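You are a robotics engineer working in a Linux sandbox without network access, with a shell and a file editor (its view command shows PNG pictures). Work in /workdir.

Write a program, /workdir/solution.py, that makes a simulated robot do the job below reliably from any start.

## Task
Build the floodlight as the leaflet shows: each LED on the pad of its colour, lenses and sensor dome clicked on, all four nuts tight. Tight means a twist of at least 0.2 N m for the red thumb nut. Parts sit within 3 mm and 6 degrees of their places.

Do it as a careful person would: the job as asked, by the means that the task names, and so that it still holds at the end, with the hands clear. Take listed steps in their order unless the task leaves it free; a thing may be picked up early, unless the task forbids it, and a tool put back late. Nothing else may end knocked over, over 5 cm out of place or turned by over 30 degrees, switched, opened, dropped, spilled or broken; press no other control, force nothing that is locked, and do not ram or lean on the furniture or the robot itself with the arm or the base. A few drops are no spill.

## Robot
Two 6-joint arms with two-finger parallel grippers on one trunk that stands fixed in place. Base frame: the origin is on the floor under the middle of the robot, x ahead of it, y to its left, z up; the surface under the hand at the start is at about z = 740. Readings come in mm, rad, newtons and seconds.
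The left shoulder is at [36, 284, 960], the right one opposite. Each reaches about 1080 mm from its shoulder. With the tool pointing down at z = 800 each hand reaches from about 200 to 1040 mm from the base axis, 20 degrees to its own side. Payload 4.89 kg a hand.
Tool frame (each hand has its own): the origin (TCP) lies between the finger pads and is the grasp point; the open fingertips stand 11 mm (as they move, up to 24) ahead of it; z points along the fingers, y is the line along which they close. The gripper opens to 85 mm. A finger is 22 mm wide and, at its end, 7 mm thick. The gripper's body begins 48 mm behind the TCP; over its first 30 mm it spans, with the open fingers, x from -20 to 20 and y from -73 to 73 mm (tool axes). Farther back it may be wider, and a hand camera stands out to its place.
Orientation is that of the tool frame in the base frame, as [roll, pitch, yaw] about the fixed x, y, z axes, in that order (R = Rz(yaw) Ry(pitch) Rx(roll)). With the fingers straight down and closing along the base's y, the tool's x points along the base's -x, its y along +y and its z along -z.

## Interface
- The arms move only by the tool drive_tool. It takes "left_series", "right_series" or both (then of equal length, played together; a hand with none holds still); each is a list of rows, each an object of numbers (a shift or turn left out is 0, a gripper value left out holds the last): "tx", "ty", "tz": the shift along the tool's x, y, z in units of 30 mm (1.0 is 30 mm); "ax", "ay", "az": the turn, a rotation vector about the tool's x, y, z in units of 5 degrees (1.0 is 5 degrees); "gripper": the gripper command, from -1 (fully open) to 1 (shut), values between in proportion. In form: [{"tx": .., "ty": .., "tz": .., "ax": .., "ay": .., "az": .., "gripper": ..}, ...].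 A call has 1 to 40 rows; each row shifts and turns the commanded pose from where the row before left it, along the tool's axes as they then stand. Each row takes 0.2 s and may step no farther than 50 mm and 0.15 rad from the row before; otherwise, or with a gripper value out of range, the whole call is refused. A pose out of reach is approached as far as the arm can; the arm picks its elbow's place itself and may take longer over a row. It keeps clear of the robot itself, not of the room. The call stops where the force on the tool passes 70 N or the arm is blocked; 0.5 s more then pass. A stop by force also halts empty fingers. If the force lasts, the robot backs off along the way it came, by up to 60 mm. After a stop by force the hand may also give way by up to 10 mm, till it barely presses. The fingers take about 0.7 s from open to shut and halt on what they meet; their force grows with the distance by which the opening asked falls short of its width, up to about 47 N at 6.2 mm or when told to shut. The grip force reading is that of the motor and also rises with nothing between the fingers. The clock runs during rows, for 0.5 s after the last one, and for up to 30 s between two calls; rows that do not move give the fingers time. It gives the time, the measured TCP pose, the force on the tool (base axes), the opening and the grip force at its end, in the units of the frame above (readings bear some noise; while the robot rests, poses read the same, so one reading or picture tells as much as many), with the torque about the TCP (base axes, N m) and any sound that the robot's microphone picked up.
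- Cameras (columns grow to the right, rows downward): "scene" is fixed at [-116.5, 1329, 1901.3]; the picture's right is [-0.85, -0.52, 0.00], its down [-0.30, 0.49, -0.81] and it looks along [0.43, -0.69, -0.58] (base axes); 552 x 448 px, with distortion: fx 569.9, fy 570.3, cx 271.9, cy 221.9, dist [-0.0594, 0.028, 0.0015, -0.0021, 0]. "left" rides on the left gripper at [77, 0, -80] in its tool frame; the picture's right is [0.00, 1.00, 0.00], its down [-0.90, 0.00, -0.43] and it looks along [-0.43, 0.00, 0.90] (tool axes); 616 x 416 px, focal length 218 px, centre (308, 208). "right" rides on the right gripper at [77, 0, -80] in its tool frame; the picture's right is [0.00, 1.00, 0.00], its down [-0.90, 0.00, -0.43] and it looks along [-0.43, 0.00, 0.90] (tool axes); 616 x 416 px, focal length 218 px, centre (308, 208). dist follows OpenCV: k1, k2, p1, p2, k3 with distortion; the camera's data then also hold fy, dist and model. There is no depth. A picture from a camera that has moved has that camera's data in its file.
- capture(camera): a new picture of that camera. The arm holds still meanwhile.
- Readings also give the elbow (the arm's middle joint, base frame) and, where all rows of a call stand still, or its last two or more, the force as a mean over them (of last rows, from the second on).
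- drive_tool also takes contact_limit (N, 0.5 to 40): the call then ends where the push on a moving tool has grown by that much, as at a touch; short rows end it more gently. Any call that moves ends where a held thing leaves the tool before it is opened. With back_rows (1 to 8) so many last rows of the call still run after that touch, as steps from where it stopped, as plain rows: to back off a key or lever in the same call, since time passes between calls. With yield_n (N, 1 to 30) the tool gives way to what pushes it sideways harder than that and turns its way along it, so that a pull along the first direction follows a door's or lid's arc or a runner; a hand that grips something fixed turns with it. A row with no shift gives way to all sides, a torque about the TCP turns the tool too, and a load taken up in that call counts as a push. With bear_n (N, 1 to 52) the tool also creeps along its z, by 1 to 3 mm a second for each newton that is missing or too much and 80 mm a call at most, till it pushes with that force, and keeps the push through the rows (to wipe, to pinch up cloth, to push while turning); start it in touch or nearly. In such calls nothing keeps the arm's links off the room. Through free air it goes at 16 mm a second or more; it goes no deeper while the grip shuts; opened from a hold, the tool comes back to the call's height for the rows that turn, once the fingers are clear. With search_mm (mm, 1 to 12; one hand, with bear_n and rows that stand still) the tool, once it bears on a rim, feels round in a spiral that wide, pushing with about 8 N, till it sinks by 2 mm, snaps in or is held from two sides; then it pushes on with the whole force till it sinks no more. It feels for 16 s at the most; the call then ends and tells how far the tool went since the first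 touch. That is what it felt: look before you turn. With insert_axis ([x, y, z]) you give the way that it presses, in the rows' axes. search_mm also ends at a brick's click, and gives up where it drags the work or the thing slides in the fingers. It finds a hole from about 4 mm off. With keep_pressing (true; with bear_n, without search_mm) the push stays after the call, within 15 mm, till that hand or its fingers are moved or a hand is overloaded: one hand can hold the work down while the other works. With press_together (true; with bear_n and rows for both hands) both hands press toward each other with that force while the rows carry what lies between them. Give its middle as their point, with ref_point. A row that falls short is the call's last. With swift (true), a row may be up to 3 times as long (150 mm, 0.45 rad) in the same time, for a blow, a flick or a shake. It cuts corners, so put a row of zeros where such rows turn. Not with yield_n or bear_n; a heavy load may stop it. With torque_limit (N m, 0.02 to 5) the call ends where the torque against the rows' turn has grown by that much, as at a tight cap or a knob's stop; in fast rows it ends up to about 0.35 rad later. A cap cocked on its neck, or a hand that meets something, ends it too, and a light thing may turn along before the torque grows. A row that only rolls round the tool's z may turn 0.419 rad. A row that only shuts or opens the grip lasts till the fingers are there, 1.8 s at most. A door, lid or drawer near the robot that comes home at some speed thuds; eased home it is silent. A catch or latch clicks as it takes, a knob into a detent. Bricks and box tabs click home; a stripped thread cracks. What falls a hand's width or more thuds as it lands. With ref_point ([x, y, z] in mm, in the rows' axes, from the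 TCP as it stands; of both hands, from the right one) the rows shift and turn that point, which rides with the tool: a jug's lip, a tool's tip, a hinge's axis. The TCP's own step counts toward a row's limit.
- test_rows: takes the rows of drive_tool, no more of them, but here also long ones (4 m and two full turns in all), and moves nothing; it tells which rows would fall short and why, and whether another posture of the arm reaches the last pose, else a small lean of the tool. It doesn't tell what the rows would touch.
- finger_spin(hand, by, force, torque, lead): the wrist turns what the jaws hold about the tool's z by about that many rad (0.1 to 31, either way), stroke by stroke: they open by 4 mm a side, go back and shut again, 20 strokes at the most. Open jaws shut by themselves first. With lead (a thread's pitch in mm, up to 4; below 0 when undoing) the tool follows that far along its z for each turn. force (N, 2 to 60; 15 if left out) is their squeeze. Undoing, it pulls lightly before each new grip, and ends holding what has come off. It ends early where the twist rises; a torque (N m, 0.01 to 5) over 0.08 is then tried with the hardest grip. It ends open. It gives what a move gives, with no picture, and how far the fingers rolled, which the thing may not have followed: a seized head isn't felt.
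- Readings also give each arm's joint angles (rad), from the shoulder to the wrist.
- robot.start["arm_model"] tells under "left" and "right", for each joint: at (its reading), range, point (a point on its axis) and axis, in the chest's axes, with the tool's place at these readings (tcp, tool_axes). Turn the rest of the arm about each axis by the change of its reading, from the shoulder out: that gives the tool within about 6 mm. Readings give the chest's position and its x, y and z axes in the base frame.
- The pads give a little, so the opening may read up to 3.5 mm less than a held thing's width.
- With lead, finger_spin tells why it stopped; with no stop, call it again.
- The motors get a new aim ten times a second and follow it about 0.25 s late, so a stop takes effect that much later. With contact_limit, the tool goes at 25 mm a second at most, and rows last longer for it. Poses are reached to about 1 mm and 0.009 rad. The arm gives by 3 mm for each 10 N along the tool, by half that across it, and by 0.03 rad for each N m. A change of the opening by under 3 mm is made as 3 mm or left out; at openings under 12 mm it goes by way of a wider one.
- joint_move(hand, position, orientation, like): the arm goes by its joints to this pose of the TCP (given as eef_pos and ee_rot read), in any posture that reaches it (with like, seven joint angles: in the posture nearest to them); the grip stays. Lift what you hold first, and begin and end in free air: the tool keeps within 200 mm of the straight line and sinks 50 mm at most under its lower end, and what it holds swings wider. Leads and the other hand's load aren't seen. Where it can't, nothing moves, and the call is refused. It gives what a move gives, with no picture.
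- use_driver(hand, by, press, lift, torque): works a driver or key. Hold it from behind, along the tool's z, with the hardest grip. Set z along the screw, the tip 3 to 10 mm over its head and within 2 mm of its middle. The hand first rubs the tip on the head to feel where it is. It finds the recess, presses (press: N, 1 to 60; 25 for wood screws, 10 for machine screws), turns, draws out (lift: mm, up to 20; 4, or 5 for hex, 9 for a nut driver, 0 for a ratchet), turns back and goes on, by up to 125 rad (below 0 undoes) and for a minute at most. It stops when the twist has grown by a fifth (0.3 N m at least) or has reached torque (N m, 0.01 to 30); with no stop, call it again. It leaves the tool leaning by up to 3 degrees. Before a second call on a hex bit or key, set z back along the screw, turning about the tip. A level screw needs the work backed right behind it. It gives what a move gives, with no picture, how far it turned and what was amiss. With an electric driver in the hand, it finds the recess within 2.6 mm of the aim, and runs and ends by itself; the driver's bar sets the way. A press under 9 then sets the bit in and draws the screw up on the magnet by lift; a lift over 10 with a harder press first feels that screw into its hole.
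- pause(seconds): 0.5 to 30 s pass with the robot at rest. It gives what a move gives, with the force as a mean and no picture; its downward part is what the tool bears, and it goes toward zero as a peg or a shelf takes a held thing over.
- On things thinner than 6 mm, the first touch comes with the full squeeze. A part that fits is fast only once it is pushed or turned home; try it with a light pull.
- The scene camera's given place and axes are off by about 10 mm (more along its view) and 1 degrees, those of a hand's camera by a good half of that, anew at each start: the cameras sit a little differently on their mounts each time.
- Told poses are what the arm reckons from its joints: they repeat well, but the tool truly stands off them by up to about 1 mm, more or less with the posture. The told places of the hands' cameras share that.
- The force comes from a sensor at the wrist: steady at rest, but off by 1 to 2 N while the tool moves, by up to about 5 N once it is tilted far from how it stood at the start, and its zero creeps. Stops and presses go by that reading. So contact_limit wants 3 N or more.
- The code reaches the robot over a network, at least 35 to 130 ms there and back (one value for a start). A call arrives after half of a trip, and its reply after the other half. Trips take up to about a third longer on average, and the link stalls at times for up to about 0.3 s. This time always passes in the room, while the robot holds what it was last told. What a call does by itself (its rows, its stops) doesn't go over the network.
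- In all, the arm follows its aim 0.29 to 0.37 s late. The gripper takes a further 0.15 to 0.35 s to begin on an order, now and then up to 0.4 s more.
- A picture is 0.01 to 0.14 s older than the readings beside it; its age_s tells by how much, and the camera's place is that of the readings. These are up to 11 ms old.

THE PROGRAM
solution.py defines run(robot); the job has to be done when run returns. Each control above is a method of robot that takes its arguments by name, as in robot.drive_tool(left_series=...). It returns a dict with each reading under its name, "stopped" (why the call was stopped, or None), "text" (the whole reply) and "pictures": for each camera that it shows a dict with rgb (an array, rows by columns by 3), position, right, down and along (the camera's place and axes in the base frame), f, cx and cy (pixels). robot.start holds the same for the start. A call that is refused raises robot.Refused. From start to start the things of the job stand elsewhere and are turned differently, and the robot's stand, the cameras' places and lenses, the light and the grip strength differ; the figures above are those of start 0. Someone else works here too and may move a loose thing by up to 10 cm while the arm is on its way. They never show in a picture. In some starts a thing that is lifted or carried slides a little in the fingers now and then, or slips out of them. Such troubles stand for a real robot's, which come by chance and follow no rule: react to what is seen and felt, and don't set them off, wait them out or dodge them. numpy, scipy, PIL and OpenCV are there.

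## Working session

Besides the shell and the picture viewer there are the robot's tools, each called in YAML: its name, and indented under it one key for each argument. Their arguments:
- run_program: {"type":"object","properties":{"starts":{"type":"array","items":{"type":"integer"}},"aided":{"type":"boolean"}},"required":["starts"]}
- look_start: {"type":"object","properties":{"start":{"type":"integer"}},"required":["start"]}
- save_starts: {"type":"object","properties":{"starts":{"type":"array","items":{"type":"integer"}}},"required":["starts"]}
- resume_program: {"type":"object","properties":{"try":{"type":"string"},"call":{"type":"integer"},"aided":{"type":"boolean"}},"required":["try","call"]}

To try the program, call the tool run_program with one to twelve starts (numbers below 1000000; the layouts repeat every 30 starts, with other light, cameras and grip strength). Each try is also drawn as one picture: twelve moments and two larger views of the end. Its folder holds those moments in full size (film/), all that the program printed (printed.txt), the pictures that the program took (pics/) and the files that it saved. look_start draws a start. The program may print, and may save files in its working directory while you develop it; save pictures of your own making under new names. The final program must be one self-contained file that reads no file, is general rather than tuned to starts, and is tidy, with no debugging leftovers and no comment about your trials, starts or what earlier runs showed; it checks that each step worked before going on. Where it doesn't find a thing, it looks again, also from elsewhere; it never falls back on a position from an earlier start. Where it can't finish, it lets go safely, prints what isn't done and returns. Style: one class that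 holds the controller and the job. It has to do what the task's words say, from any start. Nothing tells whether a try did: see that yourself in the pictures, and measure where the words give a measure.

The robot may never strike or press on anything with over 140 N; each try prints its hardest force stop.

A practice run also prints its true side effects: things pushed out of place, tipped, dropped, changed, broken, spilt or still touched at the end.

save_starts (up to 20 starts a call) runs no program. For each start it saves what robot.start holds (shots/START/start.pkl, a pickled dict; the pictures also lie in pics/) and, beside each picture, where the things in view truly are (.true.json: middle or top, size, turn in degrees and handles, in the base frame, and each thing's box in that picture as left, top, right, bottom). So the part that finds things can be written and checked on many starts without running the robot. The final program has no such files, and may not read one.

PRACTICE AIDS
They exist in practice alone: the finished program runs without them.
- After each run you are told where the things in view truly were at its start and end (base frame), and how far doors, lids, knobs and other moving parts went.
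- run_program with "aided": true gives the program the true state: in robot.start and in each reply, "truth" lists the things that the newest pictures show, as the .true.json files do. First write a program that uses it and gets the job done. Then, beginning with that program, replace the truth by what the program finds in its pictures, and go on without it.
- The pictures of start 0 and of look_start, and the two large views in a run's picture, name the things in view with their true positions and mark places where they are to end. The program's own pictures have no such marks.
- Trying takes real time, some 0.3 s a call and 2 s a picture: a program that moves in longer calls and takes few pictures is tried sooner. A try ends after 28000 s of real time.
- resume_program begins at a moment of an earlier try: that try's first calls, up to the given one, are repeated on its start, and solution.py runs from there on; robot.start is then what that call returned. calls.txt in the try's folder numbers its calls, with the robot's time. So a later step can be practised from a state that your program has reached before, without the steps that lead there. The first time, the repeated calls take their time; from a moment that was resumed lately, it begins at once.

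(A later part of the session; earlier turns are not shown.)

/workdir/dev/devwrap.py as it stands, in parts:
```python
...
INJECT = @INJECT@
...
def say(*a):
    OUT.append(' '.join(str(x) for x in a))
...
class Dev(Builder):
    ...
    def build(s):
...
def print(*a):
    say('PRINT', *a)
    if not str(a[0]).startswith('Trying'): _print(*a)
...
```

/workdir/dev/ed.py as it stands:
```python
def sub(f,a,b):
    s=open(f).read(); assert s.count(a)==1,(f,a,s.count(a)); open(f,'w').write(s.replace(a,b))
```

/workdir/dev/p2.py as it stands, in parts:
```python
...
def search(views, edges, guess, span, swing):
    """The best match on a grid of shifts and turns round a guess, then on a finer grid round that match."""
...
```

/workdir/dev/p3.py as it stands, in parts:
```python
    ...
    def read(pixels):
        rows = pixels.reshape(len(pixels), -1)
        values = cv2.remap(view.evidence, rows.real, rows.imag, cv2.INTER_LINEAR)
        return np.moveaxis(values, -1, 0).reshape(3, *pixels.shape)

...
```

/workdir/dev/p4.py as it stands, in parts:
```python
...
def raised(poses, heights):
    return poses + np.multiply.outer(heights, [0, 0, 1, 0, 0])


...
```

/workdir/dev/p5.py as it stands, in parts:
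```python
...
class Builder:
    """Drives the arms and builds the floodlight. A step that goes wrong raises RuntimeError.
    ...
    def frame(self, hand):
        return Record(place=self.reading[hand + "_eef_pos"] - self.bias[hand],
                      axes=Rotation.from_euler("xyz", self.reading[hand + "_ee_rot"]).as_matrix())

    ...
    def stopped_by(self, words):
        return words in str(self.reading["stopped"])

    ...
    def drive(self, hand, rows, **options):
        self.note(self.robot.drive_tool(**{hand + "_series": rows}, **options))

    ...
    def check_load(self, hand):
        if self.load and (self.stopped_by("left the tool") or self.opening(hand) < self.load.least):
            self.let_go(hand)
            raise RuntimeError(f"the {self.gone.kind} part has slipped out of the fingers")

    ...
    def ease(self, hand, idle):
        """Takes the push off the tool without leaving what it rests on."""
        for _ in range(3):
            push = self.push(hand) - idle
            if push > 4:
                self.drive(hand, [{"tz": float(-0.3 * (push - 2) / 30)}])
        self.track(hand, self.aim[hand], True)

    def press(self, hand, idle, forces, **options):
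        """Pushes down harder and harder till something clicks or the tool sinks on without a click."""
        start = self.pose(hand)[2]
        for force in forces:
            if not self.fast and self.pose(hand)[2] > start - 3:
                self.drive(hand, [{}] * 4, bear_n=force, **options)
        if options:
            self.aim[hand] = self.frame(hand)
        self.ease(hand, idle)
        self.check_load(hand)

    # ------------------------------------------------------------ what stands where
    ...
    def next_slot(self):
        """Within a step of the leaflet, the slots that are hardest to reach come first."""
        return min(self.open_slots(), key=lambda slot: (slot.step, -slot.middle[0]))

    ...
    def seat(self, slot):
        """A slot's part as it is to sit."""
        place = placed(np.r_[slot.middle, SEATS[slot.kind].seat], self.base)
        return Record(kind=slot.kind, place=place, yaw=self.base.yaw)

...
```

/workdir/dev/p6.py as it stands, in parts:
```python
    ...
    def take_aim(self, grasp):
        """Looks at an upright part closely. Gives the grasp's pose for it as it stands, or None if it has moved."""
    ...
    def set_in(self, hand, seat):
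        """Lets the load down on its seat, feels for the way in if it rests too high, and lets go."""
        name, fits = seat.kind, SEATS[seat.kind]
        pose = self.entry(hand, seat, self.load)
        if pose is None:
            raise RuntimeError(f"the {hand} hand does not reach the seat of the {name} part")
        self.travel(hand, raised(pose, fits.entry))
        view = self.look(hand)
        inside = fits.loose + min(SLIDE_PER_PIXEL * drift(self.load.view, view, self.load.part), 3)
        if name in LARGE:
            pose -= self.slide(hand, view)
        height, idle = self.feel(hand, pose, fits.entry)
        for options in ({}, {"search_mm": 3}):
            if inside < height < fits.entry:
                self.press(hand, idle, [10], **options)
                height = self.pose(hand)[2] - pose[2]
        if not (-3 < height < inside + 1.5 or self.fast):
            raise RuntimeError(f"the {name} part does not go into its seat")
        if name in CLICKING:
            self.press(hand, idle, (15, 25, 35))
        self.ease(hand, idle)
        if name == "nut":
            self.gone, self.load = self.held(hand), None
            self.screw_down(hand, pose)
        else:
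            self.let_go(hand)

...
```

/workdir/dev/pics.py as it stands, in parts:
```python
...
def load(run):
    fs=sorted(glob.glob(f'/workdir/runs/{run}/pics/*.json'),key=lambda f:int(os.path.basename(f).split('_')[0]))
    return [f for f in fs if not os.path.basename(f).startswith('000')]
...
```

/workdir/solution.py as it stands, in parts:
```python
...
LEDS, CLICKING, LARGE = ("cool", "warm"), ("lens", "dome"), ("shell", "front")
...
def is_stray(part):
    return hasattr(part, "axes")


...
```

```bash
cd /workdir/dev && cat p1.py && cat build.py
```

```text
"""Builds the floodlight of the leaflet with two arms and their hand cameras.

Lengths are in mm, angles in rad. A part's place is the middle of its underside.
A pose of the tool is (x, y, z, yaw, lean); the line along which the fingers close stays level.
"""
from collections import Counter
from types import SimpleNamespace as Record

import cv2
import numpy as np
from scipy.ndimage import maximum_filter1d, uniform_filter1d
from scipy.optimize import least_squares
from scipy.spatial.transform import Rotation

SIDE = {"left": 1.0, "right": -1.0}
UP = np.array([0.0, 0.0, 1.0])
CORNERS = np.array([(-1.0, -1.0), (1.0, -1.0), (1.0, 1.0), (-1.0, 1.0)])
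QUARTER = np.pi / 2

# The base, with heights over the table.
PLATE_HALF, PLATE_TOP, LIP_INSIDE = 85.0, 30.0, 76.5
PAD_PITCH, PAD_HALF = 36.0, 16.0
STUD_PITCH, STUD_TOP, THREAD_PITCH = 68.0, 92.0, 1.0
LEAFLET_WIDTH, LEAFLET_DEPTH, LEAFLET_SLOPE = 420.0, 150.0, np.tan(np.radians(60))


# ---------------------------------------------------------------- geometry

def turn(vector):
    return Rotation.from_rotvec(vector).as_matrix()


def about_z(angle):
    return turn(np.multiply.outer(angle, UP))


def wrap(angle, period=2 * np.pi):
    return (angle + period / 2) % period - period / 2


def unit(vectors):
    return vectors / np.linalg.norm(vectors, axis=-1, keepdims=True)


def tool_axes(yaw, lean):
    """Fingers down; a positive lean swings them away from the camera's side."""
    return about_z(yaw) @ turn(np.multiply.outer(lean, [0.0, -1.0, 0.0])) @ np.diag([-1.0, 1.0, -1.0])


def tip_length(opening):
    """How far the fingertips stand ahead of the TCP."""
    return np.sqrt(53.7 ** 2 - (opening / 2 - 7.0) ** 2) - 29.4


def ring(radius, *heights, middle=(0.0, 0.0)):
    angles = np.arange(48) * np.pi / 24
    circle = middle + radius * np.c_[np.cos(angles), np.sin(angles)]
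    return np.array([(x, y, z) for z in heights for x, y in circle])


def square(half, *heights):
    return np.array([(x, y, z) for z in heights for x, y in CORNERS * half])


def box(xs, ys, zs):
    return np.array([(x, y, z) for x in xs for y in ys for z in zs], float)


def lathe(*profile, square=False, middle=(0.0, 0.0)):
    """The mesh of a round or square body. Its profile runs from the underside round the outside to the top,
    as (half width, height, whether the band up to the next point has the part's looks)."""
    halves, heights, marked = np.array(profile, float).T
    outline = ring(1, 0)[::2]
    outline /= np.linalg.norm(outline, np.inf if square else 2, axis=1, keepdims=True)
    return Record(points=halves[:, None, None] * outline + heights[:, None, None] * UP + [*middle, 0],
                  marked=marked[:-1, None] > 0)


def axes_of(thing):
    """A thing stands upright at its yaw, unless it is a stray with axes of its own."""
    return thing.axes if hasattr(thing, "axes") else about_z(thing.yaw)


def placed(points, thing):
    """Points of a thing's own frame in the robot's frame."""
    return thing.place + points @ axes_of(thing).T


def changed(record, **changes):
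    return Record(**{**vars(record), **changes})


# ---------------------------------------------------------------- the parts

def led(colour):
    tint, other = ("bluer", "redder") if colour == "cool" else ("redder", "bluer")
    return Record(count=2, half=18.0, square=True, height=12.0, width=36.0, waist=6.0, tips=5.5, probe=14.0,
                  level=12.0, zones=[(colour, 13, 17.5), ("not " + colour, 28, 32)],
                  edges=[(square(18.3, 7, 12), colour)], seated=[(square(18, 11), tint), (ring(12, 11), other)],
                  looks=colour,
                  meshes=[lathe((0, 0, 0), (18, 0, 0), (18, 4, 1), (18, 12, 1), (11, 12, 0), square=True),
                          lathe((11, 12, 0), (0, 12, 0))])


WINDOWS = [ring(22, 3, middle=middle) for middle in CORNERS * PAD_PITCH]
WALLS = [box((-84, 84), (81, 84), (0, 46)) @ about_z(k * QUARTER) for k in range(4)]
RIM = [(ring(25, 25, 32), "light"), (ring(22.5, 32), "dark")]

# half, square, height: the outline. width, waist, tips: what the fingers hold, its height and that of their tips.
# probe: the opening with which the fingertips feel the top. zones: what lies how far from the middle
# as seen from above at the level. edges: convex bodies, each with the shade that is stronger inside.
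# seated: its edges on the base, where they differ. looks: the class of its pixels. meshes: its shape.
KINDS = {
    "shell": Record(count=1, half=84.0, square=True, height=46.0, width=3.0, waist=32.0, tips=28.0, probe=0.0,
                    level=46.0, zones=[("dark", 81, 84), ("not dark", 0, 45), ("not dark", 104, 110)],
                    edges=[(square(84, 0, 46), "slate")],
                    looks="dark", meshes=[lathe((84, 0, 1), (84, 46, 1), (81, 46, 1), (81, 0, 0), square=True)]),
    "front": Record(count=1, half=86.0, square=True, height=17.0, width=20.0, waist=10.0, tips=5.0, probe=0.0,
                    level=3.0, zones=[("dark", 62, 84), ("not dark", 22, 50), ("not dark", 90, 96)],
                    edges=[(square(86, 0, 3), "dark")] + [(window, "light") for window in WINDOWS],
                    looks="dark",
                    meshes=[lathe((86, 3, 1), (62, 3, 0), square=True), lathe((10, 3, 0), (10, 17, 0), (0, 17, 0)),
                            *(lathe((22, 3, 0), (0, 3, 0), middle=middle) for middle in CORNERS * PAD_PITCH)]),
    "cool": led("cool"),
    "warm": led("warm"),
    "nut": Record(count=4, half=13.0, square=False, height=14.0, width=26.0, waist=9.5, tips=3.5, probe=10.0,
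                  level=11.0, zones=[("red", 4, 11), ("not red", 19, 24)],
                  edges=[(ring(12.1, 5, 14), "red"), (ring(3.2, 14), "dark")],
                  looks="red",
                  meshes=[lathe((3, 0, 1), (7, 0, 1), (7, 5, 1), (12.5, 5, 1), (12.5, 14, 1), (3, 14, 0))]),
    "lens": Record(count=4, half=25.0, square=False, height=11.0, width=50.0, waist=7.0, tips=4.0, probe=38.0,
                   level=11.0, zones=[("dark", 20, 24), ("not dark", 0, 14), ("not dark", 30, 34)],
                   edges=[(ring(24.8, 3, 11), "dark")],
                   looks="narrow",
                   meshes=[lathe((22, 0, 1), (22, 3, 1), (24.7, 3, 1), (24.7, 11, 1), (19, 9.5, 0), (19.6, 1, 0))]),
    "reflector": Record(count=4, half=25.0, square=False, height=32.0, width=50.0, waist=28.5, tips=22.0, probe=38.0,
                        level=32.0, zones=[("grey", 12, 23), ("not dark", 12, 23), ("not grey", 31, 36)],
                        edges=RIM, seated=RIM + 2 * [(ring(8, 4), "dark")],
                        looks="shiny",
                        meshes=[lathe((0, 0, 1), (11.5, 0, 1), (11.5, 7, 0), (25, 25, 1), (25, 32, 1), (22.5, 32, 1),
                                      (0, 32, 0))]),
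    "dome": Record(count=1, half=15.0, square=False, height=24.0, width=30.0, waist=7.0, tips=4.0, probe=0.0,
                   level=16.0, zones=[("white", 0, 11), ("not grey", 21, 26)],
                   edges=[(np.r_[ring(15, 0, 19), ring(8, 22.7)], "light")], looks="white",
                   meshes=[lathe((10, 0, 1), (15, 0, 1), (14.8, 19, 1), (0, 24, 0))]),
}


# seat: the height of a fitted part. entry: how much higher it has to be to move sideways.
# loose: the most by which it is higher once it has found its way in, but is not yet made fast.
SEATS = {
    "cool": Record(seat=30.0, entry=9.0, loose=1.3),
    "warm": Record(seat=30.0, entry=9.0, loose=1.3),
    "reflector": Record(seat=35.0, entry=12.0, loose=2.0),
    "lens": Record(seat=64.0, entry=8.0, loose=2.2),
    "shell": Record(seat=30.0, entry=70.0, loose=3.5),
    "front": Record(seat=76.0, entry=23.0, loose=3.0),
    "nut": Record(seat=79.7, entry=17.0, loose=8.0),
    "dome": Record(seat=80.5, entry=17.0, loose=3.0),
}
HOME = 1.6  # the most by which a fitted part's top is felt too high
LEDS, CLICKING, LARGE = ("cool", "warm"), ("lens", "dome"), ("shell", "front")


def moved(edges, middle, height=0.0):
    return [(body + [*middle, height], name) for body, name in edges]


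def seated_edges(name):
    """The edges of a part as it looks on the base."""
    return getattr(KINDS[name], "seated", KINDS[name].edges)


def fitted_edges(name):
    return moved(seated_edges(name), (0, 0), SEATS[name].seat)


def leaflet_slots(pads):
    """The places of the parts, step by step as in the leaflet; 'under' is what an empty one looks like."""
    stacks, studs, middle = CORNERS * PAD_PITCH, CORNERS * STUD_PITCH, np.zeros((1, 2))
    stud = [(ring(3, 80, STUD_TOP - 0.5), "light")]
    steps = [(pads, stacks, [[(square(PAD_HALF, PLATE_TOP), colour)] for colour in pads]),
             (["reflector"] * 4, stacks, [fitted_edges(colour) for colour in pads]),
             (["lens"] * 4, stacks, [fitted_edges("reflector")] * 4),
             (["shell"], middle, [sum((moved(fitted_edges("lens"), m) for m in stacks), [])]),
             (["front"], middle, [sum((moved(stud, m) for m in studs), [])]),
             (["nut"] * 4, studs, [stud] * 4),
             (["dome"], middle, [[(ring(9.8, 90.5, 92.7), "light")]])]
    return [Record(step=step, kind=name, middle=place, under=under, done=False, doubted=False)
            for step, columns in enumerate(steps) for name, place, under in zip(*columns)]


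def bodies(part):
    """Convex pieces that make up a part."""
    kind = KINDS[part.kind]
    if part.kind == "shell":
        return WALLS
    if part.kind == "front":
        return [square(kind.half, 0, 3), ring(10, 3, kind.height)]
    return [(square if kind.square else ring)(kind.half, 0, kind.height)]


def surface(name):
    return np.concatenate([mesh.points.reshape(-1, 3) for mesh in KINDS[name].meshes])


def is_stray(part):
    return hasattr(part, "axes")


def base_bodies():
    return [square(PLATE_HALF, 0, PLATE_TOP + 5)] + [ring(3, PLATE_TOP, STUD_TOP, middle=m)
                                                     for m in CORNERS * STUD_PITCH]


def leaflet_body(leaflet, table):
    foot = box([leaflet.x], leaflet.ys, [table])
    return np.r_[foot, foot + [LEAFLET_DEPTH, 0, 0], foot + [LEAFLET_DEPTH, 0, LEAFLET_DEPTH * LEAFLET_SLOPE]]


# ---------------------------------------------------------------- pictures

def gripper_bodies(opening):
    """Convex pieces of the gripper that its camera sees, in tool axes."""
    tip, half = tip_length(opening), opening / 2
    pieces = [box((-20, 20), (-30, 30), (-46, -80))]
    for s in (-1, 1):
        pieces.append(box((-11, 11), (s * half, s * (half + 7.5)), (tip, tip - 38)))
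        pieces.append(box((-8, 8), (s * half, s * (half + 14)), (tip - 6, tip - 38)))
        pieces.append(np.r_[box((-17, 17), (s * (half - 1), s * (half + 27)), (tip - 37, tip - 48)),
                            box((-20, 20), (s * 5, s * 78), (-62, -80))])
    return pieces


def make_view(picture, hand, tcp, axes, opening):
    """A hand camera's picture, its colours divided by the table's."""
    told = np.array([picture["right"], picture["down"], picture["along"]], float).T
    rgb = picture["rgb"].astype(np.float32)
    r, g, b = rgb[:240:2, ::2].reshape(-1, 3).T
    beige = (r > 0.93 * g) & (r < 1.45 * g) & (b < 0.93 * g) & (b > 0.6 * g) & (g > 50)
    table = np.median(np.c_[r, g, b][beige] if beige.sum() > 500 else rgb.reshape(-1, 3), axis=0)
    return Record(colour=(rgb / table).astype(np.float32), told_axes=Rotation.from_matrix(told).as_matrix(),
                  told_place=np.array(picture["position"], float), focal=picture["f"],
                  centre=np.array([picture["cx"] - 0.5, picture["cy"] - 0.5]),
                  hand=hand, tcp=tcp, tool=axes, opening=opening)


def camera_pose(view, mount):
    """True axes and place of a camera, given the error of its mount."""
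    return view.told_axes @ turn(mount[3:]), view.told_place + view.told_axes @ mount[:3]


def project(view, points):
    local = (points - view.place) @ view.axes
    return local[..., :2] / np.maximum(local[..., 2:], 1.0) * view.focal + view.centre


def paint_out(view, points, grow=2, filled=True):
    """Marks the pixels behind a convex body, or only along its outline, as useless."""
    hull = cv2.convexHull(np.round(project(view, points)).astype(np.int32))
    cv2.polylines(view.clear, [hull], True, 0, 2 * grow + 1)
    if filled:
        cv2.fillConvexPoly(view.clear, hull, 0)


def masked(views, pieces, filled=True):
    """Copies of views in which convex bodies are painted out."""
    views = [changed(view, clear=view.clear.copy()) for view in views]
    for view in views:
        for piece in pieces:
            paint_out(view, piece, filled=filled)
    return views


def register(view, mount, grow=2):
    """Gives a view its true camera pose and the mask of what the gripper hides."""
    view.axes, view.place = camera_pose(view, mount)
    view.clear = np.ones(view.colour.shape[:2], np.uint8)
    for piece in gripper_bodies(view.opening):
        paint_out(view, view.tcp + piece @ view.tool.T, grow)
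    return view


def flatten(view, xs, ys, height):
    """The view laid on a level plane, and where that is valid."""
    grid = np.stack([*np.meshgrid(xs, ys, indexing="ij"), np.full((len(xs), len(ys)), height)], -1)
    u, v = np.moveaxis(project(view, grid).astype(np.float32), -1, 0)
    colour = cv2.remap(view.colour, u, v, cv2.INTER_LINEAR, borderMode=cv2.BORDER_REPLICATE)
    return colour, cv2.remap(view.clear, u, v, cv2.INTER_NEAREST) > 0


def blurred(image, sigma):
    return cv2.GaussianBlur(image, (0, 0), sigma)


def shade(colour, name):
    """How strongly each pixel has the named shade."""
    r, g, b = np.moveaxis(colour, -1, 0)
    if name in ("light", "dark"):
        return np.log(b + 0.3) * (0.5 if name == "light" else -0.5)
    if name == "slate":
        return 1.5 * shade(colour, "cool") - 0.5 * np.log(r + 0.3)
    if name in ("bluer", "redder"):
        return (b - r) * (0.35 if name == "bluer" else -0.35)
    return {"cool": b - r, "warm": r - b, "red": r - g}[name] / (r + g + b + 0.3)


def has(colour, name):
    """Which pixels belong to the named class."""
    if name.startswith("not "):
        return ~has(colour, name[4:])
    r, g, b = np.moveaxis(colour, -1, 0)
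    cool = shade(colour, "cool")
    return {"cool": lambda: cool > 0.2,
            "warm": lambda: (cool < -0.17) & (g > 0.45 * r),
            "red": lambda: (g < 0.45 * r) & (r > 0.3),
            "dark": lambda: (np.maximum(r, b) < 0.6) & (g > 0.6 * r),
            "grey": lambda: (cool > 0.028) & (cool < 0.2),
            "white": lambda: (cool > 0.028) & (cool < 0.2) & (b > 1.0),
            "shiny": lambda: blurred(np.abs(np.log((b + 0.3) / blurred(b + 0.3, 2))), 2) > 0.05,
            "narrow": lambda: has(colour, "dark") & (
                cv2.morphologyEx(np.log(blurred(g, 0.7) + 0.15), cv2.MORPH_BLACKHAT, np.ones((21, 21))) > 0.15),
            "table": lambda: (np.abs(cool) < 0.028) & (g > 0.5)}[name]()


# ---------------------------------------------------------------- calibration on the base's pads

def pad_middles(base):
    return placed(np.c_[CORNERS * PAD_PITCH, np.full(4, PLATE_TOP)], base)


def find_pads(view, middle, span):
    """The best square of two warm and two cool pads near a place on the table."""
    step = 2.0
    xs, ys = (np.arange(c - span - 70, c + span + 70, step) for c in middle[:2])
    colour, valid = flatten(view, xs, ys, middle[2] + PLATE_TOP)
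    tint = cv2.blur(shade(colour, "warm") * valid, (15, 15))
    best = Record(score=0.0)
    for yaw in np.radians(np.arange(-45, 45, 5)):
        shifts = np.round(CORNERS * PAD_PITCH @ about_z(yaw)[:2, :2].T / step).astype(int)
        pads = np.sort([np.roll(tint, -shift, (0, 1)) for shift in shifts], axis=0)
        score = np.minimum(-pads[1], pads[2])
        i, j = np.unravel_index(score.argmax(), score.shape)
        if score[i, j] > best.score:
            best = Record(score=score[i, j], place=np.array([xs[i], ys[j], middle[2]]), yaw=yaw)
    return best if best.score > 0.15 else None


def sight_pads(view, base):
    """(index, pixel, warm) for each pad that a view shows whole."""
    step, sightings = 0.5, []
    offsets = np.arange(-40, 40.1, step)
    for index, (x, y, z) in enumerate(pad_middles(base)):
        colour, valid = flatten(view, x + offsets, y + offsets, z)
        tint = colour[..., 0] - colour[..., 2]
        inner, outer = np.median(tint[70:91, 70:91]), np.median(tint)
        _, labels, stats, middles = cv2.connectedComponentsWithStats(
            ((tint - (inner + outer) / 2) * np.sign(inner - outer) > 0).astype(np.uint8))
        blob = labels[80, 80]
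        whole = valid[cv2.dilate((labels == blob).astype(np.uint8), np.ones((7, 7))) > 0].all()
        if blob and whole and abs(np.sqrt(stats[blob, 4]) * step - 2 * PAD_HALF) < 2.5:
            dy, dx = offsets[0] + middles[blob] * step
            sightings.append((index, project(view, np.array([x + dx, y + dy, z])), inner > outer))
    return sightings


def calibrate(views, base, table=None):
    """Error of a camera's mount and the base's pose, from its pads as seen from several sides."""
    def misses(v):
        pads = pad_middles(Record(place=v[6:9], yaw=v[9]))
        out = [v[:3] / 60, v[3:6] * 10, [0.0 if table is None else (v[8] - table) * 5]]
        for view, sightings in zip(views, seen):
            view.axes, view.place = camera_pose(view, v[:6])
            out += [project(view, pads[index]) - pixel for index, pixel, _ in sightings]
        return np.concatenate(out)

    values = np.r_[np.zeros(6), base.place, base.yaw]
    seen = []
    for view in views:
        guess = find_pads(register(view, values[:6], 12), base.place, 50)
        if guess:
            guess.yaw = base.yaw
        seen.append(sight_pads(view, guess) if guess else [])
    for _ in range(3):
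        fit = least_squares(misses, values, loss="soft_l1", f_scale=0.3, x_scale="jac")
        values = fit.x
        base = Record(place=values[6:9], yaw=values[9], mount=values[:6])
        seen = [sight_pads(register(view, base.mount), base) for view in views]
    votes = [sum(1 if warm else -1 for i, _, warm in sum(seen, []) if i == index) for index in range(4)]
    base.pads = ["warm" if vote > 0 else "cool" for vote in votes]
    sound = sum(len(s) >= 2 for s in seen) >= 5 and np.percentile(np.abs(fit.fun), 90) < 0.6
    return base if sound and base.pads.count("warm") == 2 else None
import sys,mk
P={'turn':{'turn':1},'sag':{'sag':1},'steal':{'steal':[1,2]},'d1':{'drops':'lens@front lens@front reflector@front reflector@shell nut@front nut@shell dome@front dome@shell dome@base led@shell lens@lens reflector@reflector nut@base lens@shell'.split()},'d2':{'drops':'front@base shell@base front@lens shell@reflector shell@nut front@nut dome@base dome@base nut@base nut@base'.split()},'a':{'cool':1,'warm':1,'reflector':4,'lens':4,'shell':1,'front':2,'nut':3,'dome':2},'b':{'lens':4,'shell':2,'front':3,'nut':5,'dome':3},'led':{'cool':2,'warm':2},'ref':{'reflector':4},'lens':{'lens':4},'large':{'shell':2,'front':2,'dome':2},'nut':{'nut':4,'dome':2}}
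inj=[{k:n for p in a.split('+') for k,n in P[p].items()} for a in sys.argv[1:] if a!='final']
open('/workdir/solution.py','w').write(mk.source()+('' if 'final' in sys.argv else open(mk.D+'/devwrap.py').read().replace('@INJECT@',repr(inj))))
```

```bash
cd /workdir && ls -d runs/0{2,3}*_* | head -3; ls runs/038_*232* 2>/dev/null; ls -d runs/038* runs/039*; grep -l "it sank and bears agai" runs/*/trace.txt runs/*/*/trace.txt 2>/dev/null | head -50; cat dev/devwrap.py
```

```text
runs/020_start63
runs/020_start64
runs/020_start65
calls.txt
film
film.png
pics
printed.txt
solution.py
runs/038_start230
runs/038_start231
runs/038_start232
runs/038_start233
runs/038_start234
runs/038_start235
runs/038_start236
runs/038_start237
runs/038_start238
runs/038_start239
runs/039_start232
runs/019_start0/trace.txt
runs/020_start63/trace.txt
runs/020_start64/trace.txt
runs/020_start68/trace.txt
runs/020_start72/trace.txt
runs/020_start75/trace.txt
runs/020_start77/trace.txt
runs/020_start82/trace.txt
runs/020_start83/trace.txt
runs/020_start85/trace.txt
runs/020_start89/trace.txt
runs/024_start114/trace.txt
runs/025_start117/trace.txt
runs/026_start137/trace.txt
runs/026_start153/trace.txt
runs/027_start200/trace.txt
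runs/027_start201/trace.txt
runs/028_start160/trace.txt
runs/030_start216/trace.txt
runs/032_start218/trace.txt
runs/037_start169/trace.txt


# ======== development wrapper
import pickle, time, traceback
np.set_printoptions(suppress=True, precision=2, linewidth=200)
INJECT = @INJECT@
LOG, OUT, CUR = [], [], [None]
def say(*a):
    OUT.append(' '.join(str(x) for x in a))
def _r(x):
    return np.round(np.asarray(x, float), 2).tolist()
def _copy(r):
    return None if r is None else Record(**{k: (v.copy() if isinstance(v, np.ndarray) else v) for k, v in vars(r).items()})
_fit = fit
def fit(views, edges, guess, span, swing=0.0):
    r = _fit(views, edges, guess, span, swing)
    if len(views) == 1:
        say('   fit', getattr(views[0], 'idx', -1), 'n', len(edges), 'at', _r(r.place), 'd', _r((r.place - guess.place)[:2]), 'dyaw %.2f sc %.2f' % (np.degrees(r.yaw - guess.yaw), r.score))
        LOG.append(('fit', getattr(views[0], 'idx', -1), edges, Record(place=guess.place.copy(), yaw=guess.yaw), span, swing, _copy(r), CUR[0]))
    return r
_drift = drift
def drift(a, b, part):
    d = _drift(a, b, part); say('   drift', a.idx, b.idx, d); return d
_again = find_again
def find_again(views, name, near, *rest):
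    t0 = time.process_time(); r = _again(views, name, near, *rest); b = B[0]
    LOG.append(('again', [v.idx for v in views], name, near.copy(), [_copy(p) for p in b.loose], b.fitted(), _copy(b.room), _copy(b.base), _copy(r)))
    T = [t for t in {str(t['centre']): t for ts in b.robot.truth for t in ts}.values() if name in t['name'] and not any(np.hypot(*(p.place[:2] - t['centre'][:2])) < 6 and p.kind == name for p in b.loose + b.fitted())]
    say('   again', views[0].idx, name, 'near', _r(near), '->', r and (_r(getattr(r, 'middle', r.place)), 'tilt %.0f' % np.degrees(np.arccos(np.clip(axes_of(r)[2, 2], -1, 1))), 'stray' if is_stray(r) else 'upright', round(float(r.score))),
        'TRUE', [(t['centre'], t.get('tilt')) for t in T], '%.0fs' % (time.process_time() - t0))
    return r
B = [None]
class Spy:
    def __init__(s, r):
        s.r = r; s.start = r.start; s.Refused = r.Refused; s.n = 0; s.pic = None; s.truth = []; s.due = None
        s.rng = np.random.default_rng(int(r.start['pictures']['left']['rgb'].sum()) if 'left' in r.start.get('pictures', {}) else 1)
        s.kinds = INJECT[s.rng.integers(len(INJECT))] if INJECT else {}
        s.kinds = dict(s.kinds)
    def arm(s, kind):
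        s.due = None
        if s.kinds.get(kind, 0) > 0 and s.rng.random() < 0.6:
            s.due = int(s.rng.integers(2, 24)); s.kind = kind
    def raw(s, name, **kw):
        s.n += 1; r = getattr(s.r, name)(**kw)
        if name == 'capture':
            s.pic = r; s.truth = s.truth[-4:] + [r.get('truth') or []]
        else:
            h = kw.get('hand') or ('left' if 'left_series' in kw else 'right'); rows = kw.get(h + '_series', [])
            say(' ', s.n, '%.0fs' % r['time_s'], h[0], name[:6], len(rows), {k: v for k, v in kw.items() if not k.endswith('series') and k != 'hand'} or '', r[h + '_eef_pos'], 'F', r[h + '_force'], 'w', r[h + '_grip_width'], (r['stopped'] or '')[:70], r.get('heard') or '', r.get('fingers rolled') or '')
        return r
    def __getattr__(s, name):
        return lambda **kw: s.raw(name, **kw)
    def drive_tool(s, **kw):
        key = 'left_series' if 'left_series' in kw else 'right_series'; rows = kw[key]; load = B[0].load
        if s.due is not None and load and 'tx' in rows[0]:
            if s.due < len(rows):
                w = KINDS[load.kind].width; rows = [dict(r) for r in rows[:s.due + 3]]; rows[s.due]['gripper'] = 1 - 2 * (w + 8) / 85
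                s.due = None; s.kinds[s.kind] -= 1; say('   INJECT', load.kind)
                s.raw('drive_tool', **{**kw, key: rows})
                return {**s.raw('pause', seconds=0.5), 'stopped': 'injected: the held thing left the tool'}
            s.due -= len(rows)
        return s.raw('drive_tool', **kw)
class Dev(Builder):
    def look(s, hand):
        v = Builder.look(s, hand); v.idx = sum(e[0] == 'view' for e in LOG); r = s.robot.pic
        p = dict(r['pictures'][hand]); p['rgb'] = cv2.imencode('.png', p['rgb'])[1]
        LOG.append(('view', v.idx, hand, p, v.tcp, v.tool, v.opening, s.mount[hand], r.get('truth'), s.robot.n, CUR[0]))
        say('   view', v.idx, 'call', s.robot.n); return v
    def fill_next(s):
        nxt = s.next_slot(); todo = s.robot.kinds.get('steal', ())
        if nxt.step in todo and not s.gone:
            s.robot.kinds['steal'] = [x for x in todo if x != nxt.step]; s.account(); s.inspect(nxt.step)
            slot = [x for x in s.slots if x.step == nxt.step - 1][s.robot.rng.integers(4)]; slot.done = False
            part = changed(s.seat(slot), confirmed=True); s.loose.append(part); say('   INJECT steal', slot.kind, slot.middle)
            s.shift_aside([part], SIDE); s.account(); s.loose.pop(); slot.done = True
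        Builder.fill_next(s)
    def build(s):
        if 'sag' in s.robot.kinds:
            s.get_bearings()
            for n in range(2):
                for _ in range(3):
                    try:
                        s.make_safe(); s.account(); g = s.grasps_of([p for p in s.loose if p.kind == 'shell'], [0.0])[0]
                        if not s.pick(g): continue
                        s.travel(g.hand, raised(s.pose(g.hand), 100)); s.look(g.hand); r = s.reading
                        print('shell', [(t['centre'][2], t.get('tilt')) for t in s.robot.truth[-1] if 'shell' in t['name']], _r(s.pose(g.hand)[2]), r[g.hand + '_grip_width'], r[g.hand + '_grip_force'])
                        s.put_down(g.hand, SIDE); break
                    except RuntimeError as e: print(e)
            s.attempt(s.pull_base)
            for n in range(2): s.make_safe(); s.fill_next()
            return
        if 'drops' not in s.robot.kinds: return Builder.build(s)
        s.get_bearings(); rng = s.robot.rng; plan = s.robot.kinds['drops']
        for k in rng.permutation(len(plan)):
            name, where = plan[k].split('@'); name = rng.choice(['cool', 'warm']) if name == 'led' else name
            try:
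                s.make_safe()
                tgt = {'base': s.base}.get(where) or [p for p in s.loose if p.kind == where][-1]
                g = next(g for g in s.grasps_of([p for p in s.loose if p.kind == name and p is not tgt], [0.0]) if SIDE[g.hand] * tgt.place[1] > -120)
                if not s.pick(g): continue
                xy = tgt.place[:2] + rng.uniform(-1, 1, 2) * (80 if where in ('base', *LARGE) else 20); say('   INJECT', plan[k])
                s.travel(g.hand, np.r_[xy, s.room.table + rng.uniform(15, 70) - s.load.offset[2], s.pose(g.hand)[3:]]); s.let_go(g.hand)
                for n in range(3):
                    try: s.make_safe(); s.account(); say('! OK'); break
                    except RuntimeError as e: say('! retry', e)
                else:
                    say('! LOST'); s.make_safe(); s.gone = None
                    T = [t for ts in s.robot.truth for t in ts]; s.loose = [p for p in s.loose if not is_stray(p)]
                    for nm, c in (Counter(x.kind for x in s.open_slots()) - Counter(p.kind for p in s.loose)).items():
                        for x in [x for x in s.slots if x.kind == nm][:c]: s.slots = [y for y in s.slots if y is not x]
            except (StopIteration, IndexError): pass
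            except RuntimeError as e:
                say('! prep', e); s.attempt(s.account)
def _trace(name):
    f = getattr(Builder, name)
    def g(s, *a):
        show = [(x.kind, _r(getattr(x, 'middle', getattr(x, 'place', 0)))) if hasattr(x, 'kind') else (x.hand, x.part.kind, _r(x.pose), x.opening, round(float(x.merit), 1), _r(x.swing)) if hasattr(x, 'merit') else _r(x) if isinstance(x, np.ndarray) else x if isinstance(x, (str, int, float)) else '.' for x in a]
        old = CUR[0]; CUR[0] = name; say('>', name, *show)
        try: r = f(s, *a)
        except RuntimeError as e:
            if not hasattr(e, 'told'): e.told = 1; say('!', name, e)
            raise
        finally: CUR[0] = old
        if name == 'feel': say('< feel %.2f' % r[0], 'miss', _r((s.pose(a[0]) - a[1])[[0, 1, 3]]))
        if name == 'get_bearings': say('< parts', len(s.loose), 'table', s.room.table, 'base', _r(s.base.place), [(p.kind, _r(p.place[:2])) for p in s.loose])
        if name == 'take_stock': say('! stock missing', dict(Counter(x.kind for x in s.open_slots()) - Counter(p.kind for p in s.loose)))
        if name == 'check': say('< check', r)
        if name == 'pick' and r:
            say('< load', _r(s.load.offset), round(s.load.yaw, 3))
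            if 'turn' in s.robot.kinds and s.load.kind == 'front': s.load.yaw += s.robot.rng.choice([-0.055, 0.055]); say('   TURN', round(s.load.yaw, 3))
            if is_stray(a[0].part): s.robot.due = None
            else: s.robot.arm(s.load.kind)
        return r
    setattr(Dev, name, g)
for _n in 'take_stock bring make_room pick put_down shift_aside set_in check feel get_bearings pull_base calibrate_hand screw_down sight look_for fasten push_aside'.split(): _trace(_n)
_print = print
def print(*a):
    say('PRINT', *a)
    if not str(a[0]).startswith('Trying'): _print(*a)
def run(robot):
    t0 = time.time(); b = B[0] = Dev(Spy(robot))
    try: b.run()
    except Exception: print(traceback.format_exc()[-900:])
    finally:
        print('calls', b.robot.n, 'sim %.0f s' % b.reading['time_s'], 'real %.0f s' % (time.time() - t0), 'retries', sum(l.startswith('PRINT Trying') for l in OUT))
        open('trace.txt', 'w').write('\n'.join(OUT) + '\n')
        for k in range(0, len(LOG), 70): pickle.dump(LOG[k:k + 70], open('log%02d.pkl' % (k // 70), 'wb'))
```

```bash
cd /workdir && cat > dev/t_two.py <<'E'
import glob,re
for f in sorted(glob.glob('runs/0[1-9]*/trace.txt')):
    L=open(f).read().split('\n')
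    for i,l in enumerate(L):
        if 'search_mm' in l:
            j=max(k for k in range(i) if L[k].startswith('> set_in')) if any(x.startswith('> set_in') for x in L[:i]) else None
            if j is None: continue
            kind=re.search(r"'(\w+)'",L[j]).group(1)
            fe=[x for x in L[j:i] if x.startswith('< feel')]
            dr=[x.split()[-1][:4] for x in L[j:i] if 'drift' in x]
            pos=lambda s: [float(v) for v in re.search(r'\[([-\d., ]+)\] F',s).group(1).split(',')]
            prev=[x for x in L[j:i] if '] F [' in x][-1]
            d=[round(a-b,1) for a,b in zip(pos(l),pos(prev))]
            end=next((x for x in L[i:] if x.startswith(('! ','< check'))),'')
            msg=l.split(' w ')[1][5:35]
            print(f[5:-10],kind,fe and fe[-1].split()[2],dr,d,'|',msg,'|',end[:45])
E
python dev/t_two.py
```

```text
019_start0 warm 2.10 ['0.0'] [0.6, -1.1, -1.8] | stopped in row 3 (right hand): | 
019_start0 reflector 3.80 ['0.0'] [-2.9, 3.0, -6.8] |    | 
019_start0 reflector 5.10 ['0.0'] [0.2, 0.6, -5.3] | stopped in row 3 (left hand):  | 
019_start0 reflector 5.50 ['0.0'] [-0.4, 0.4, -5.7] | stopped in row 3 (left hand):  | 
019_start0 reflector 5.60 ['0.0'] [-0.8, 1.7, -6.0] | stopped in row 3 (left hand):  | 
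019_start0 lens 5.50 ['0.25'] [-2.0, -0.3, -0.3] |    | 
019_start0 shell 9.60 ['1.25'] [2.6, 0.8, -5.5] | topped in row 3 (left hand): i | 
020_start63 cool 2.19 ['0.0'] [-1.2, 0.6, -2.4] | stopped in row 3 (left hand):  | ! check the reflector part is not on its seat
020_start63 warm 2.09 ['0.0'] [-2.1, 0.6, -2.1] | stopped in row 3 (left hand):  | ! check the reflector part is not on its seat
020_start63 reflector 10.89 ['0.0'] [-2.1, 0.4, -1.8] |    | ! check the reflector part does not sit right
020_start63 reflector 10.89 ['0.0'] [1.7, 0.8, -1.5] |    | ! check the reflector part does not sit right
020_start63 reflector 10.89 ['0.0'] [1.5, -1.6, -1.0] |    | ! check the reflector part does not sit right
020_start64 warm 2.18 ['0.25'] [-0.8, -0.4, -2.5] |    | ! pick the front part is not where it was
020_start64 warm 2.28 ['0.25'] [0.0, 2.8, -2.6] | stopped in row 3 (right hand): | ! pick the front part is not where it was
020_start68 warm 2.01 ['0.0'] [-0.4, -1.0, -2.4] | stopped in row 3 (right hand): | ! set_in the dome part has slid in the finger
020_start68 cool 2.61 ['0.0'] [-2.9, 0.6, -2.4] | stopped in row 3 (left hand):  | ! set_in the dome part has slid in the finger
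020_start68 reflector 4.41 ['0.0'] [1.2, 0.4, -5.3] |    | ! set_in the dome part has slid in the finger
020_start68 nut 10.21 ['0.5'] [-0.7, -0.3, -4.6] | stopped in row 3 (right hand): | ! set_in the dome part has slid in the finger
020_start68 dome 10.81 ['1.25'] [1.0, -0.2, -9.6] | stopped in row 3 (right hand): | 
020_start72 warm 2.81 ['0.25'] [-0.5, 0.7, -2.4] | stopped in row 3 (right hand): | ! set_in the cool part has left the fingers
020_start75 cool 2.31 ['0.25'] [-1.1, 0.6, -2.5] | stopped in row 3 (left hand):  | ! pick the nut part is not where it was
020_start75 warm 2.31 ['0.0'] [-0.6, 0.3, -2.1] | stopped in row 3 (right hand): | ! pick the nut part is not where it was
020_start75 reflector 4.61 ['0.0'] [-0.6, 4.0, -5.2] | stopped in row 3 (left hand):  | ! pick the nut part is not where it was
020_start77 warm 2.10 ['0.25'] [0.4, 0.7, -2.5] | stopped in row 3 (right hand): | ! set_in the cool part has slid in the finger
020_start77 cool 2.00 ['0.25'] [0.4, 1.3, -2.2] |    | ! set_in the cool part has slid in the finger
020_start77 warm 2.10 ['0.25'] [-0.9, 0.8, -2.2] | stopped in row 3 (left hand):  | ! pick the dome part is not where it was
020_start77 reflector 4.90 ['0.0'] [-0.2, 0.5, -5.0] | stopped in row 3 (left hand):  | ! pick the dome part is not where it was
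020_start82 warm 2.18 ['0.5'] [-3.9, -4.9, -2.0] |    | ! check the warm part does not sit right
020_start82 warm 3.53 ['0.25'] [-0.7, -0.2, -3.1] | stopped in row 3 (right hand): | ! feel the cool part has left the fingers
020_start83 reflector 4.69 ['0.0'] [1.2, -1.9, -4.5] | stopped in row 3 (left hand):  | ! check the right arm did not get to its goal
020_start85 warm 2.00 ['0.25'] [-2.7, -1.2, -2.2] |    | ! set_in the warm part has left the fingers
020_start85 warm 5.76 ['0.0'] [-1.8, -1.4, -2.9] |    | ! check the lens part does not sit right
020_start85 nut 10.50 ['0.0'] [-0.4, 0.0, -4.3] | stopped in row 3 (left hand):  | ! set_in the nut part has left the fingers
020_start85 nut 12.30 ['0.0'] [-3.1, 0.5, -6.6] | stopped in row 3 (right hand): | 
020_start85 nut 12.30 ['0.0'] [-1.9, -2.9, -6.2] | stopped in row 3 (left hand):  | 
020_start85 dome 9.60 ['0.25'] [0.3, -0.2, -8.9] | stopped in row 3 (left hand):  | 
020_start89 cool 2.30 ['0.25'] [-1.3, 0.2, -2.5] | stopped in row 3 (left hand):  | ! set_in the nut part has left the fingers
020_start89 cool 2.50 ['0.0'] [-0.8, -0.3, -2.7] | stopped in row 3 (left hand):  | ! set_in the nut part has left the fingers
020_start89 warm 2.60 ['0.0'] [-0.5, 0.0, -2.8] | stopped in row 3 (right hand): | ! set_in the nut part has left the fingers
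020_start89 nut 10.50 ['0.5'] [-0.8, -0.1, -4.5] | stopped in row 3 (left hand):  | ! set_in the nut part has left the fingers
020_start89 nut 12.60 ['0.25'] [-3.6, 0.6, -6.2] | stopped in row 3 (right hand): | 
020_start89 dome 10.10 ['1.25'] [0.4, 0.0, -8.9] | stopped in row 3 (right hand): | 
022_start102 dome 10.28 ['0.5'] [1.3, -1.0, -4.1] |    | < check True
022_start95 front 19.99 ['2.0'] [-1.0, 2.8, -2.0] |    | ! set_in the front part does not go into its 
024_start111 reflector 4.91 ['0.0'] [-1.5, 1.5, -2.5] |    | < check True
024_start114 warm 3.18 ['0.25'] [-1.0, -1.5, -2.3] | stopped in row 4 (right hand): | < check True
025_start117 cool 3.08 ['0.5'] [-0.9, 1.3, -2.1] | stopped in row 4 (right hand): | < check True
026_start137 cool 2.30 ['0.0'] [-0.9, -0.6, -2.3] | stopped in row 4 (right hand): | < check True
026_start153 warm 2.59 ['0.25'] [-1.1, -1.1, -2.6] | stopped in row 4 (right hand): | < check True
026_start154 reflector 4.88 ['0.0'] [1.0, -0.5, -3.7] |    | < check True
027_start200 reflector 4.89 ['0.0'] [-2.6, -1.8, -4.2] | stopped in row 4 (right hand): | < check True
027_start201 cool 3.00 ['2.0'] [0.5, 0.3, -0.2] | stopped in row 4 (right hand): | < check True
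027_start201 nut 12.40 ['5.5'] [-0.8, 0.1, -0.1] | stopped in row 4 (left hand):  | < check True
027_start208 cool 6.29 ['2.75'] [-0.2, -1.8, 0.0] |    | < check True
028_start160 reflector 5.18 ['0.0'] [0.1, -0.5, -2.5] | stopped in row 4 (left hand):  | < check True
030_start216 warm 3.18 ['0.25'] [-0.9, -2.1, -2.5] | stopped in row 4 (right hand): | < check True
030_start216 cool 2.78 ['0.25'] [-1.6, -1.0, -1.5] | stopped in row 4 (right hand): | < check True
032_start218 reflector 5.99 ['0.5'] [0.5, 0.5, -1.3] | stopped in row 4 (left hand):  | < check True
032_start218 front 14.99 ['0.0'] [0.1, -1.2, -4.1] |    | ! set_in the front part does not go into its 
032_start218 front 12.79 ['0.0'] [0.1, -2.8, -12.7] | stopped in row 4 (right hand): | < check True
037_start169 warm 2.60 ['0.25'] [-0.8, -1.1, -2.5] | stopped in row 4 (right hand): | < check True
037_start169 cool 2.60 ['0.5'] [-1.6, 1.2, -2.4] | stopped in row 4 (left hand):  | < check True
```

```bash
cd /workdir/dev && cat ed.py && python - <<'E'
from ed import sub
sub('p5.py','''    def press(self, hand, idle, forces, **options):
        """Pushes down harder and harder till something clicks or the tool sinks on without a click."""
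        start = self.pose(hand)[2]
        for force in forces:
            if not self.fast and self.pose(hand)[2] > start - 3:
                self.drive(hand, [{}] * 4, bear_n=force, **options)
        if options:
            self.aim[hand] = self.frame(hand)
        self.ease(hand, idle)
        self.check_load(hand)
''','''    def press(self, hand, idle, forces):
        """Pushes down harder and harder till something clicks or the tool sinks on without a click."""
        start = self.pose(hand)[2]
        for force in forces:
            if not self.fast and self.pose(hand)[2] > start - 3:
                self.drive(hand, [{}] * 4, bear_n=force)
        self.ease(hand, idle)
        self.check_load(hand)

    def search(self, hand, idle):
        """Feels round for the way into a seat. Tells whether the load has sunk into it or is caught in it."""
        self.drive(hand, [{}] * 4, bear_n=10, search_mm=3)
        caught, self.aim[hand] = self.stopped_by("held from two sides"), self.frame(hand)
        self.ease(hand, idle)
        self.check_load(hand)
        return caught
''')
sub('p6.py','''        """Lets the load down on its seat, feels for the way in if it rests too high, and lets go."""
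        name, fits''','''        """Lets the load down on its seat, feels for the way in if it rests too high, and lets go.

        A load that is caught in its seat with the hand still too high has slid in the fingers.
        """
        name, fits''')
sub('p6.py','''        for options in ({}, {"search_mm": 3}):
            if inside < height < fits.entry:
                self.press(hand, idle, [10], **options)
                height = self.pose(hand)[2] - pose[2]
        if not (-3 < height < inside + 1.5 or self.fast):
            raise RuntimeError(f"the {name} part does not go into its seat")
        if name in CLICKING:
            self.press(hand, idle, (15, 25, 35))
        self.ease(hand, idle)
        if name == "nut":
''','''        if inside < height < fits.entry:
            self.press(hand, idle, [10])
        caught = self.fast or inside < self.pose(hand)[2] - pose[2] < fits.entry and self.search(hand, idle)
        down = -3 < self.pose(hand)[2] - pose[2] < inside + 1.5
        if not (down or caught or self.fast):
            raise RuntimeError(f"the {name} part does not go into its seat")
        if name in CLICKING:
            self.press(hand, idle, (15, 25, 35))
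        self.ease(hand, idle)
        if name == "nut" and down:
''')
sub('build.py',"P={'turn'","P={'slid':{'slid':1},'turn'")
sub('devwrap.py','''    def fill_next(s):
        nxt''','''    def take_aim(s, grasp):
        pose = Builder.take_aim(s, grasp); k = grasp.part.kind; s.slid = 0
        if 'slid' in s.robot.kinds and pose is not None:
            s.left = getattr(s, 'left', dict(cool=1, warm=1, reflector=2, lens=2, shell=1, front=1, nut=3, dome=1))
            if s.left[k] > 0 and k == s.next_slot().kind:
                s.left[k] -= 1; s.slid = dict(cool=4, warm=4, reflector=6, lens=4, shell=8, front=6, nut=7, dome=8)[k] * s.robot.rng.uniform(0.8, 1); say('   INJECT slid', k, round(s.slid, 1))
                return raised(pose, s.slid)
        return pose
    def fill_next(s):
        nxt''')
sub('devwrap.py','''            if is_stray(a[0].part): s.robot.due''','''            s.load.offset[2] += getattr(s, 'slid', 0); s.slid = 0
            if is_stray(a[0].part): s.robot.due''')
E
grep -n "search_mm\|self.press(" p*.py; sed -n '/^def hold/,/^$/p' p4.py; grep -n "two sides" ../runs/039_start232/printed.txt | cut -c1-400
python build.py slid && python -c "import ast;ast.parse(open('/workdir/solution.py').read())"; cat odd.py
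```

```text
def sub(f,a,b):
    s=open(f).read(); assert s.count(a)==1,(f,a,s.count(a)); open(f,'w').write(s.replace(a,b))
p5.py:185:        self.drive(hand, [{}] * 4, bear_n=10, search_mm=3)
p6.py:231:            self.press(hand, idle, [10])
p6.py:237:            self.press(hand, idle, (15, 25, 35))
p6.py:267:            return self.press(hand, idle, (20, 30, 40, 47, 52))
def hold(grasp, pose):
    """How the part of a grasp lies in the hand that has closed at this pose; a round part takes the hand's yaw."""
    part, kind, sag = grasp.part, KINDS[grasp.part.kind], SAG * (grasp.part.kind in LARGE)
    if is_stray(part):
        points = swung(part, pose, grasp.swing)
        offset = np.r_[(points.min(0) + points.max(0))[:2] / 2, points[:, 2].min()]
        return Record(kind=part.kind, offset=offset, yaw=0.0, lean=pose[4] + grasp.swing, sag=2 * sag)
    yaw = part.yaw - pose[3] if kind.square else 0.0
    squared = -wrap(yaw, QUARTER) if flat_sided(part.kind) else 0.0
    offset = about_z(squared - pose[3]) @ (part.place - pose[:3])
    offset[1] = 82.5 * np.round(offset[1] / 82.5)
    return Record(kind=part.kind, offset=offset, yaw=yaw + squared, lean=pose[4], sag=sag)
1:[867.6, -53.2, 861.2] [0.8, -0.4, 1.5] 25.3 stopped in row 4 (right hand): it sank and bears again, or is held from two sides; the commanded pose is now the measured one out the tool's z of: [2.793, -3.316]
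5:stopped in row 4 (right hand): it sank and bears again, or is held from two sides; the commanded pose is now the measured one
"""only the unusual events of runs"""
import sys,re,glob,numpy as np,ast
for d in sorted(x for a in sys.argv[1:] for x in glob.glob(f'/workdir/runs/{a}*')):
    L=open(d+'/trace.txt').read().split('\n'); out=[]; inj=sum('INJECT' in l for l in L); sl=sum(l.startswith('!') and 'slipped' in l for l in L)
    for l in L:
        if l.startswith('!') and 'slipped' not in l and 'missing {}' not in l: out.append(re.sub(r'the | part| fingers','',l[2:])[:48])
        elif l.startswith('> push_aside') or l.startswith('> make_room'): out.append(l[2:12])
        elif 'again' in l and '->' in l and not l.startswith('PRINT'):
            m=re.match(r"\s+again (\d+) (\w+) near (\[.*?\]) -> \((\[.*?\]), 'tilt (\d+)', '(\w+)', (-?\d+)\) TRUE (\[.*\])",l)
            if not m: continue
            near,p,T=(ast.literal_eval(m[k]) for k in (3,4,8)); sc=int(m[7])
            ok=any(np.hypot(*np.subtract(t[0],p)[:2])<4 and abs(t[1]-int(m[5]))<12 for t in T)
            if sc>=8 and (T and not ok or sc<=17): out.append(f'{m[1]}:{m[2][:4]} t{m[5]} z{p[2]-740:.0f} s{sc}'+('' if ok or not T else ' WRONG'))
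    o=[]
    for x in out:
        if o and o[-1][0]==x: o[-1][1]+=1
        else: o.append([x,1])
    print(d[-12:],f'inj {inj} real {sl-inj}:','; '.join(x+(f' x{n}' if n>1 else '') for x,n in o)[:900])
```

```bash
cd /workdir/dev && python - <<'E'
from ed import sub
sub('p6.py','''            self.press(hand, idle, [10])
        caught = self.fast or inside < self.pose(hand)[2] - pose[2] < fits.entry and self.search(hand, idle)
''','''            self.press(hand, idle, [10])
            height = self.pose(hand)[2] - pose[2]
        caught = inside < height < fits.entry and not self.fast and self.search(hand, idle)
''')
E
python build.py slid && python -c "import ast;ast.parse(open('/workdir/solution.py').read())"
```

```text
(no output)
```

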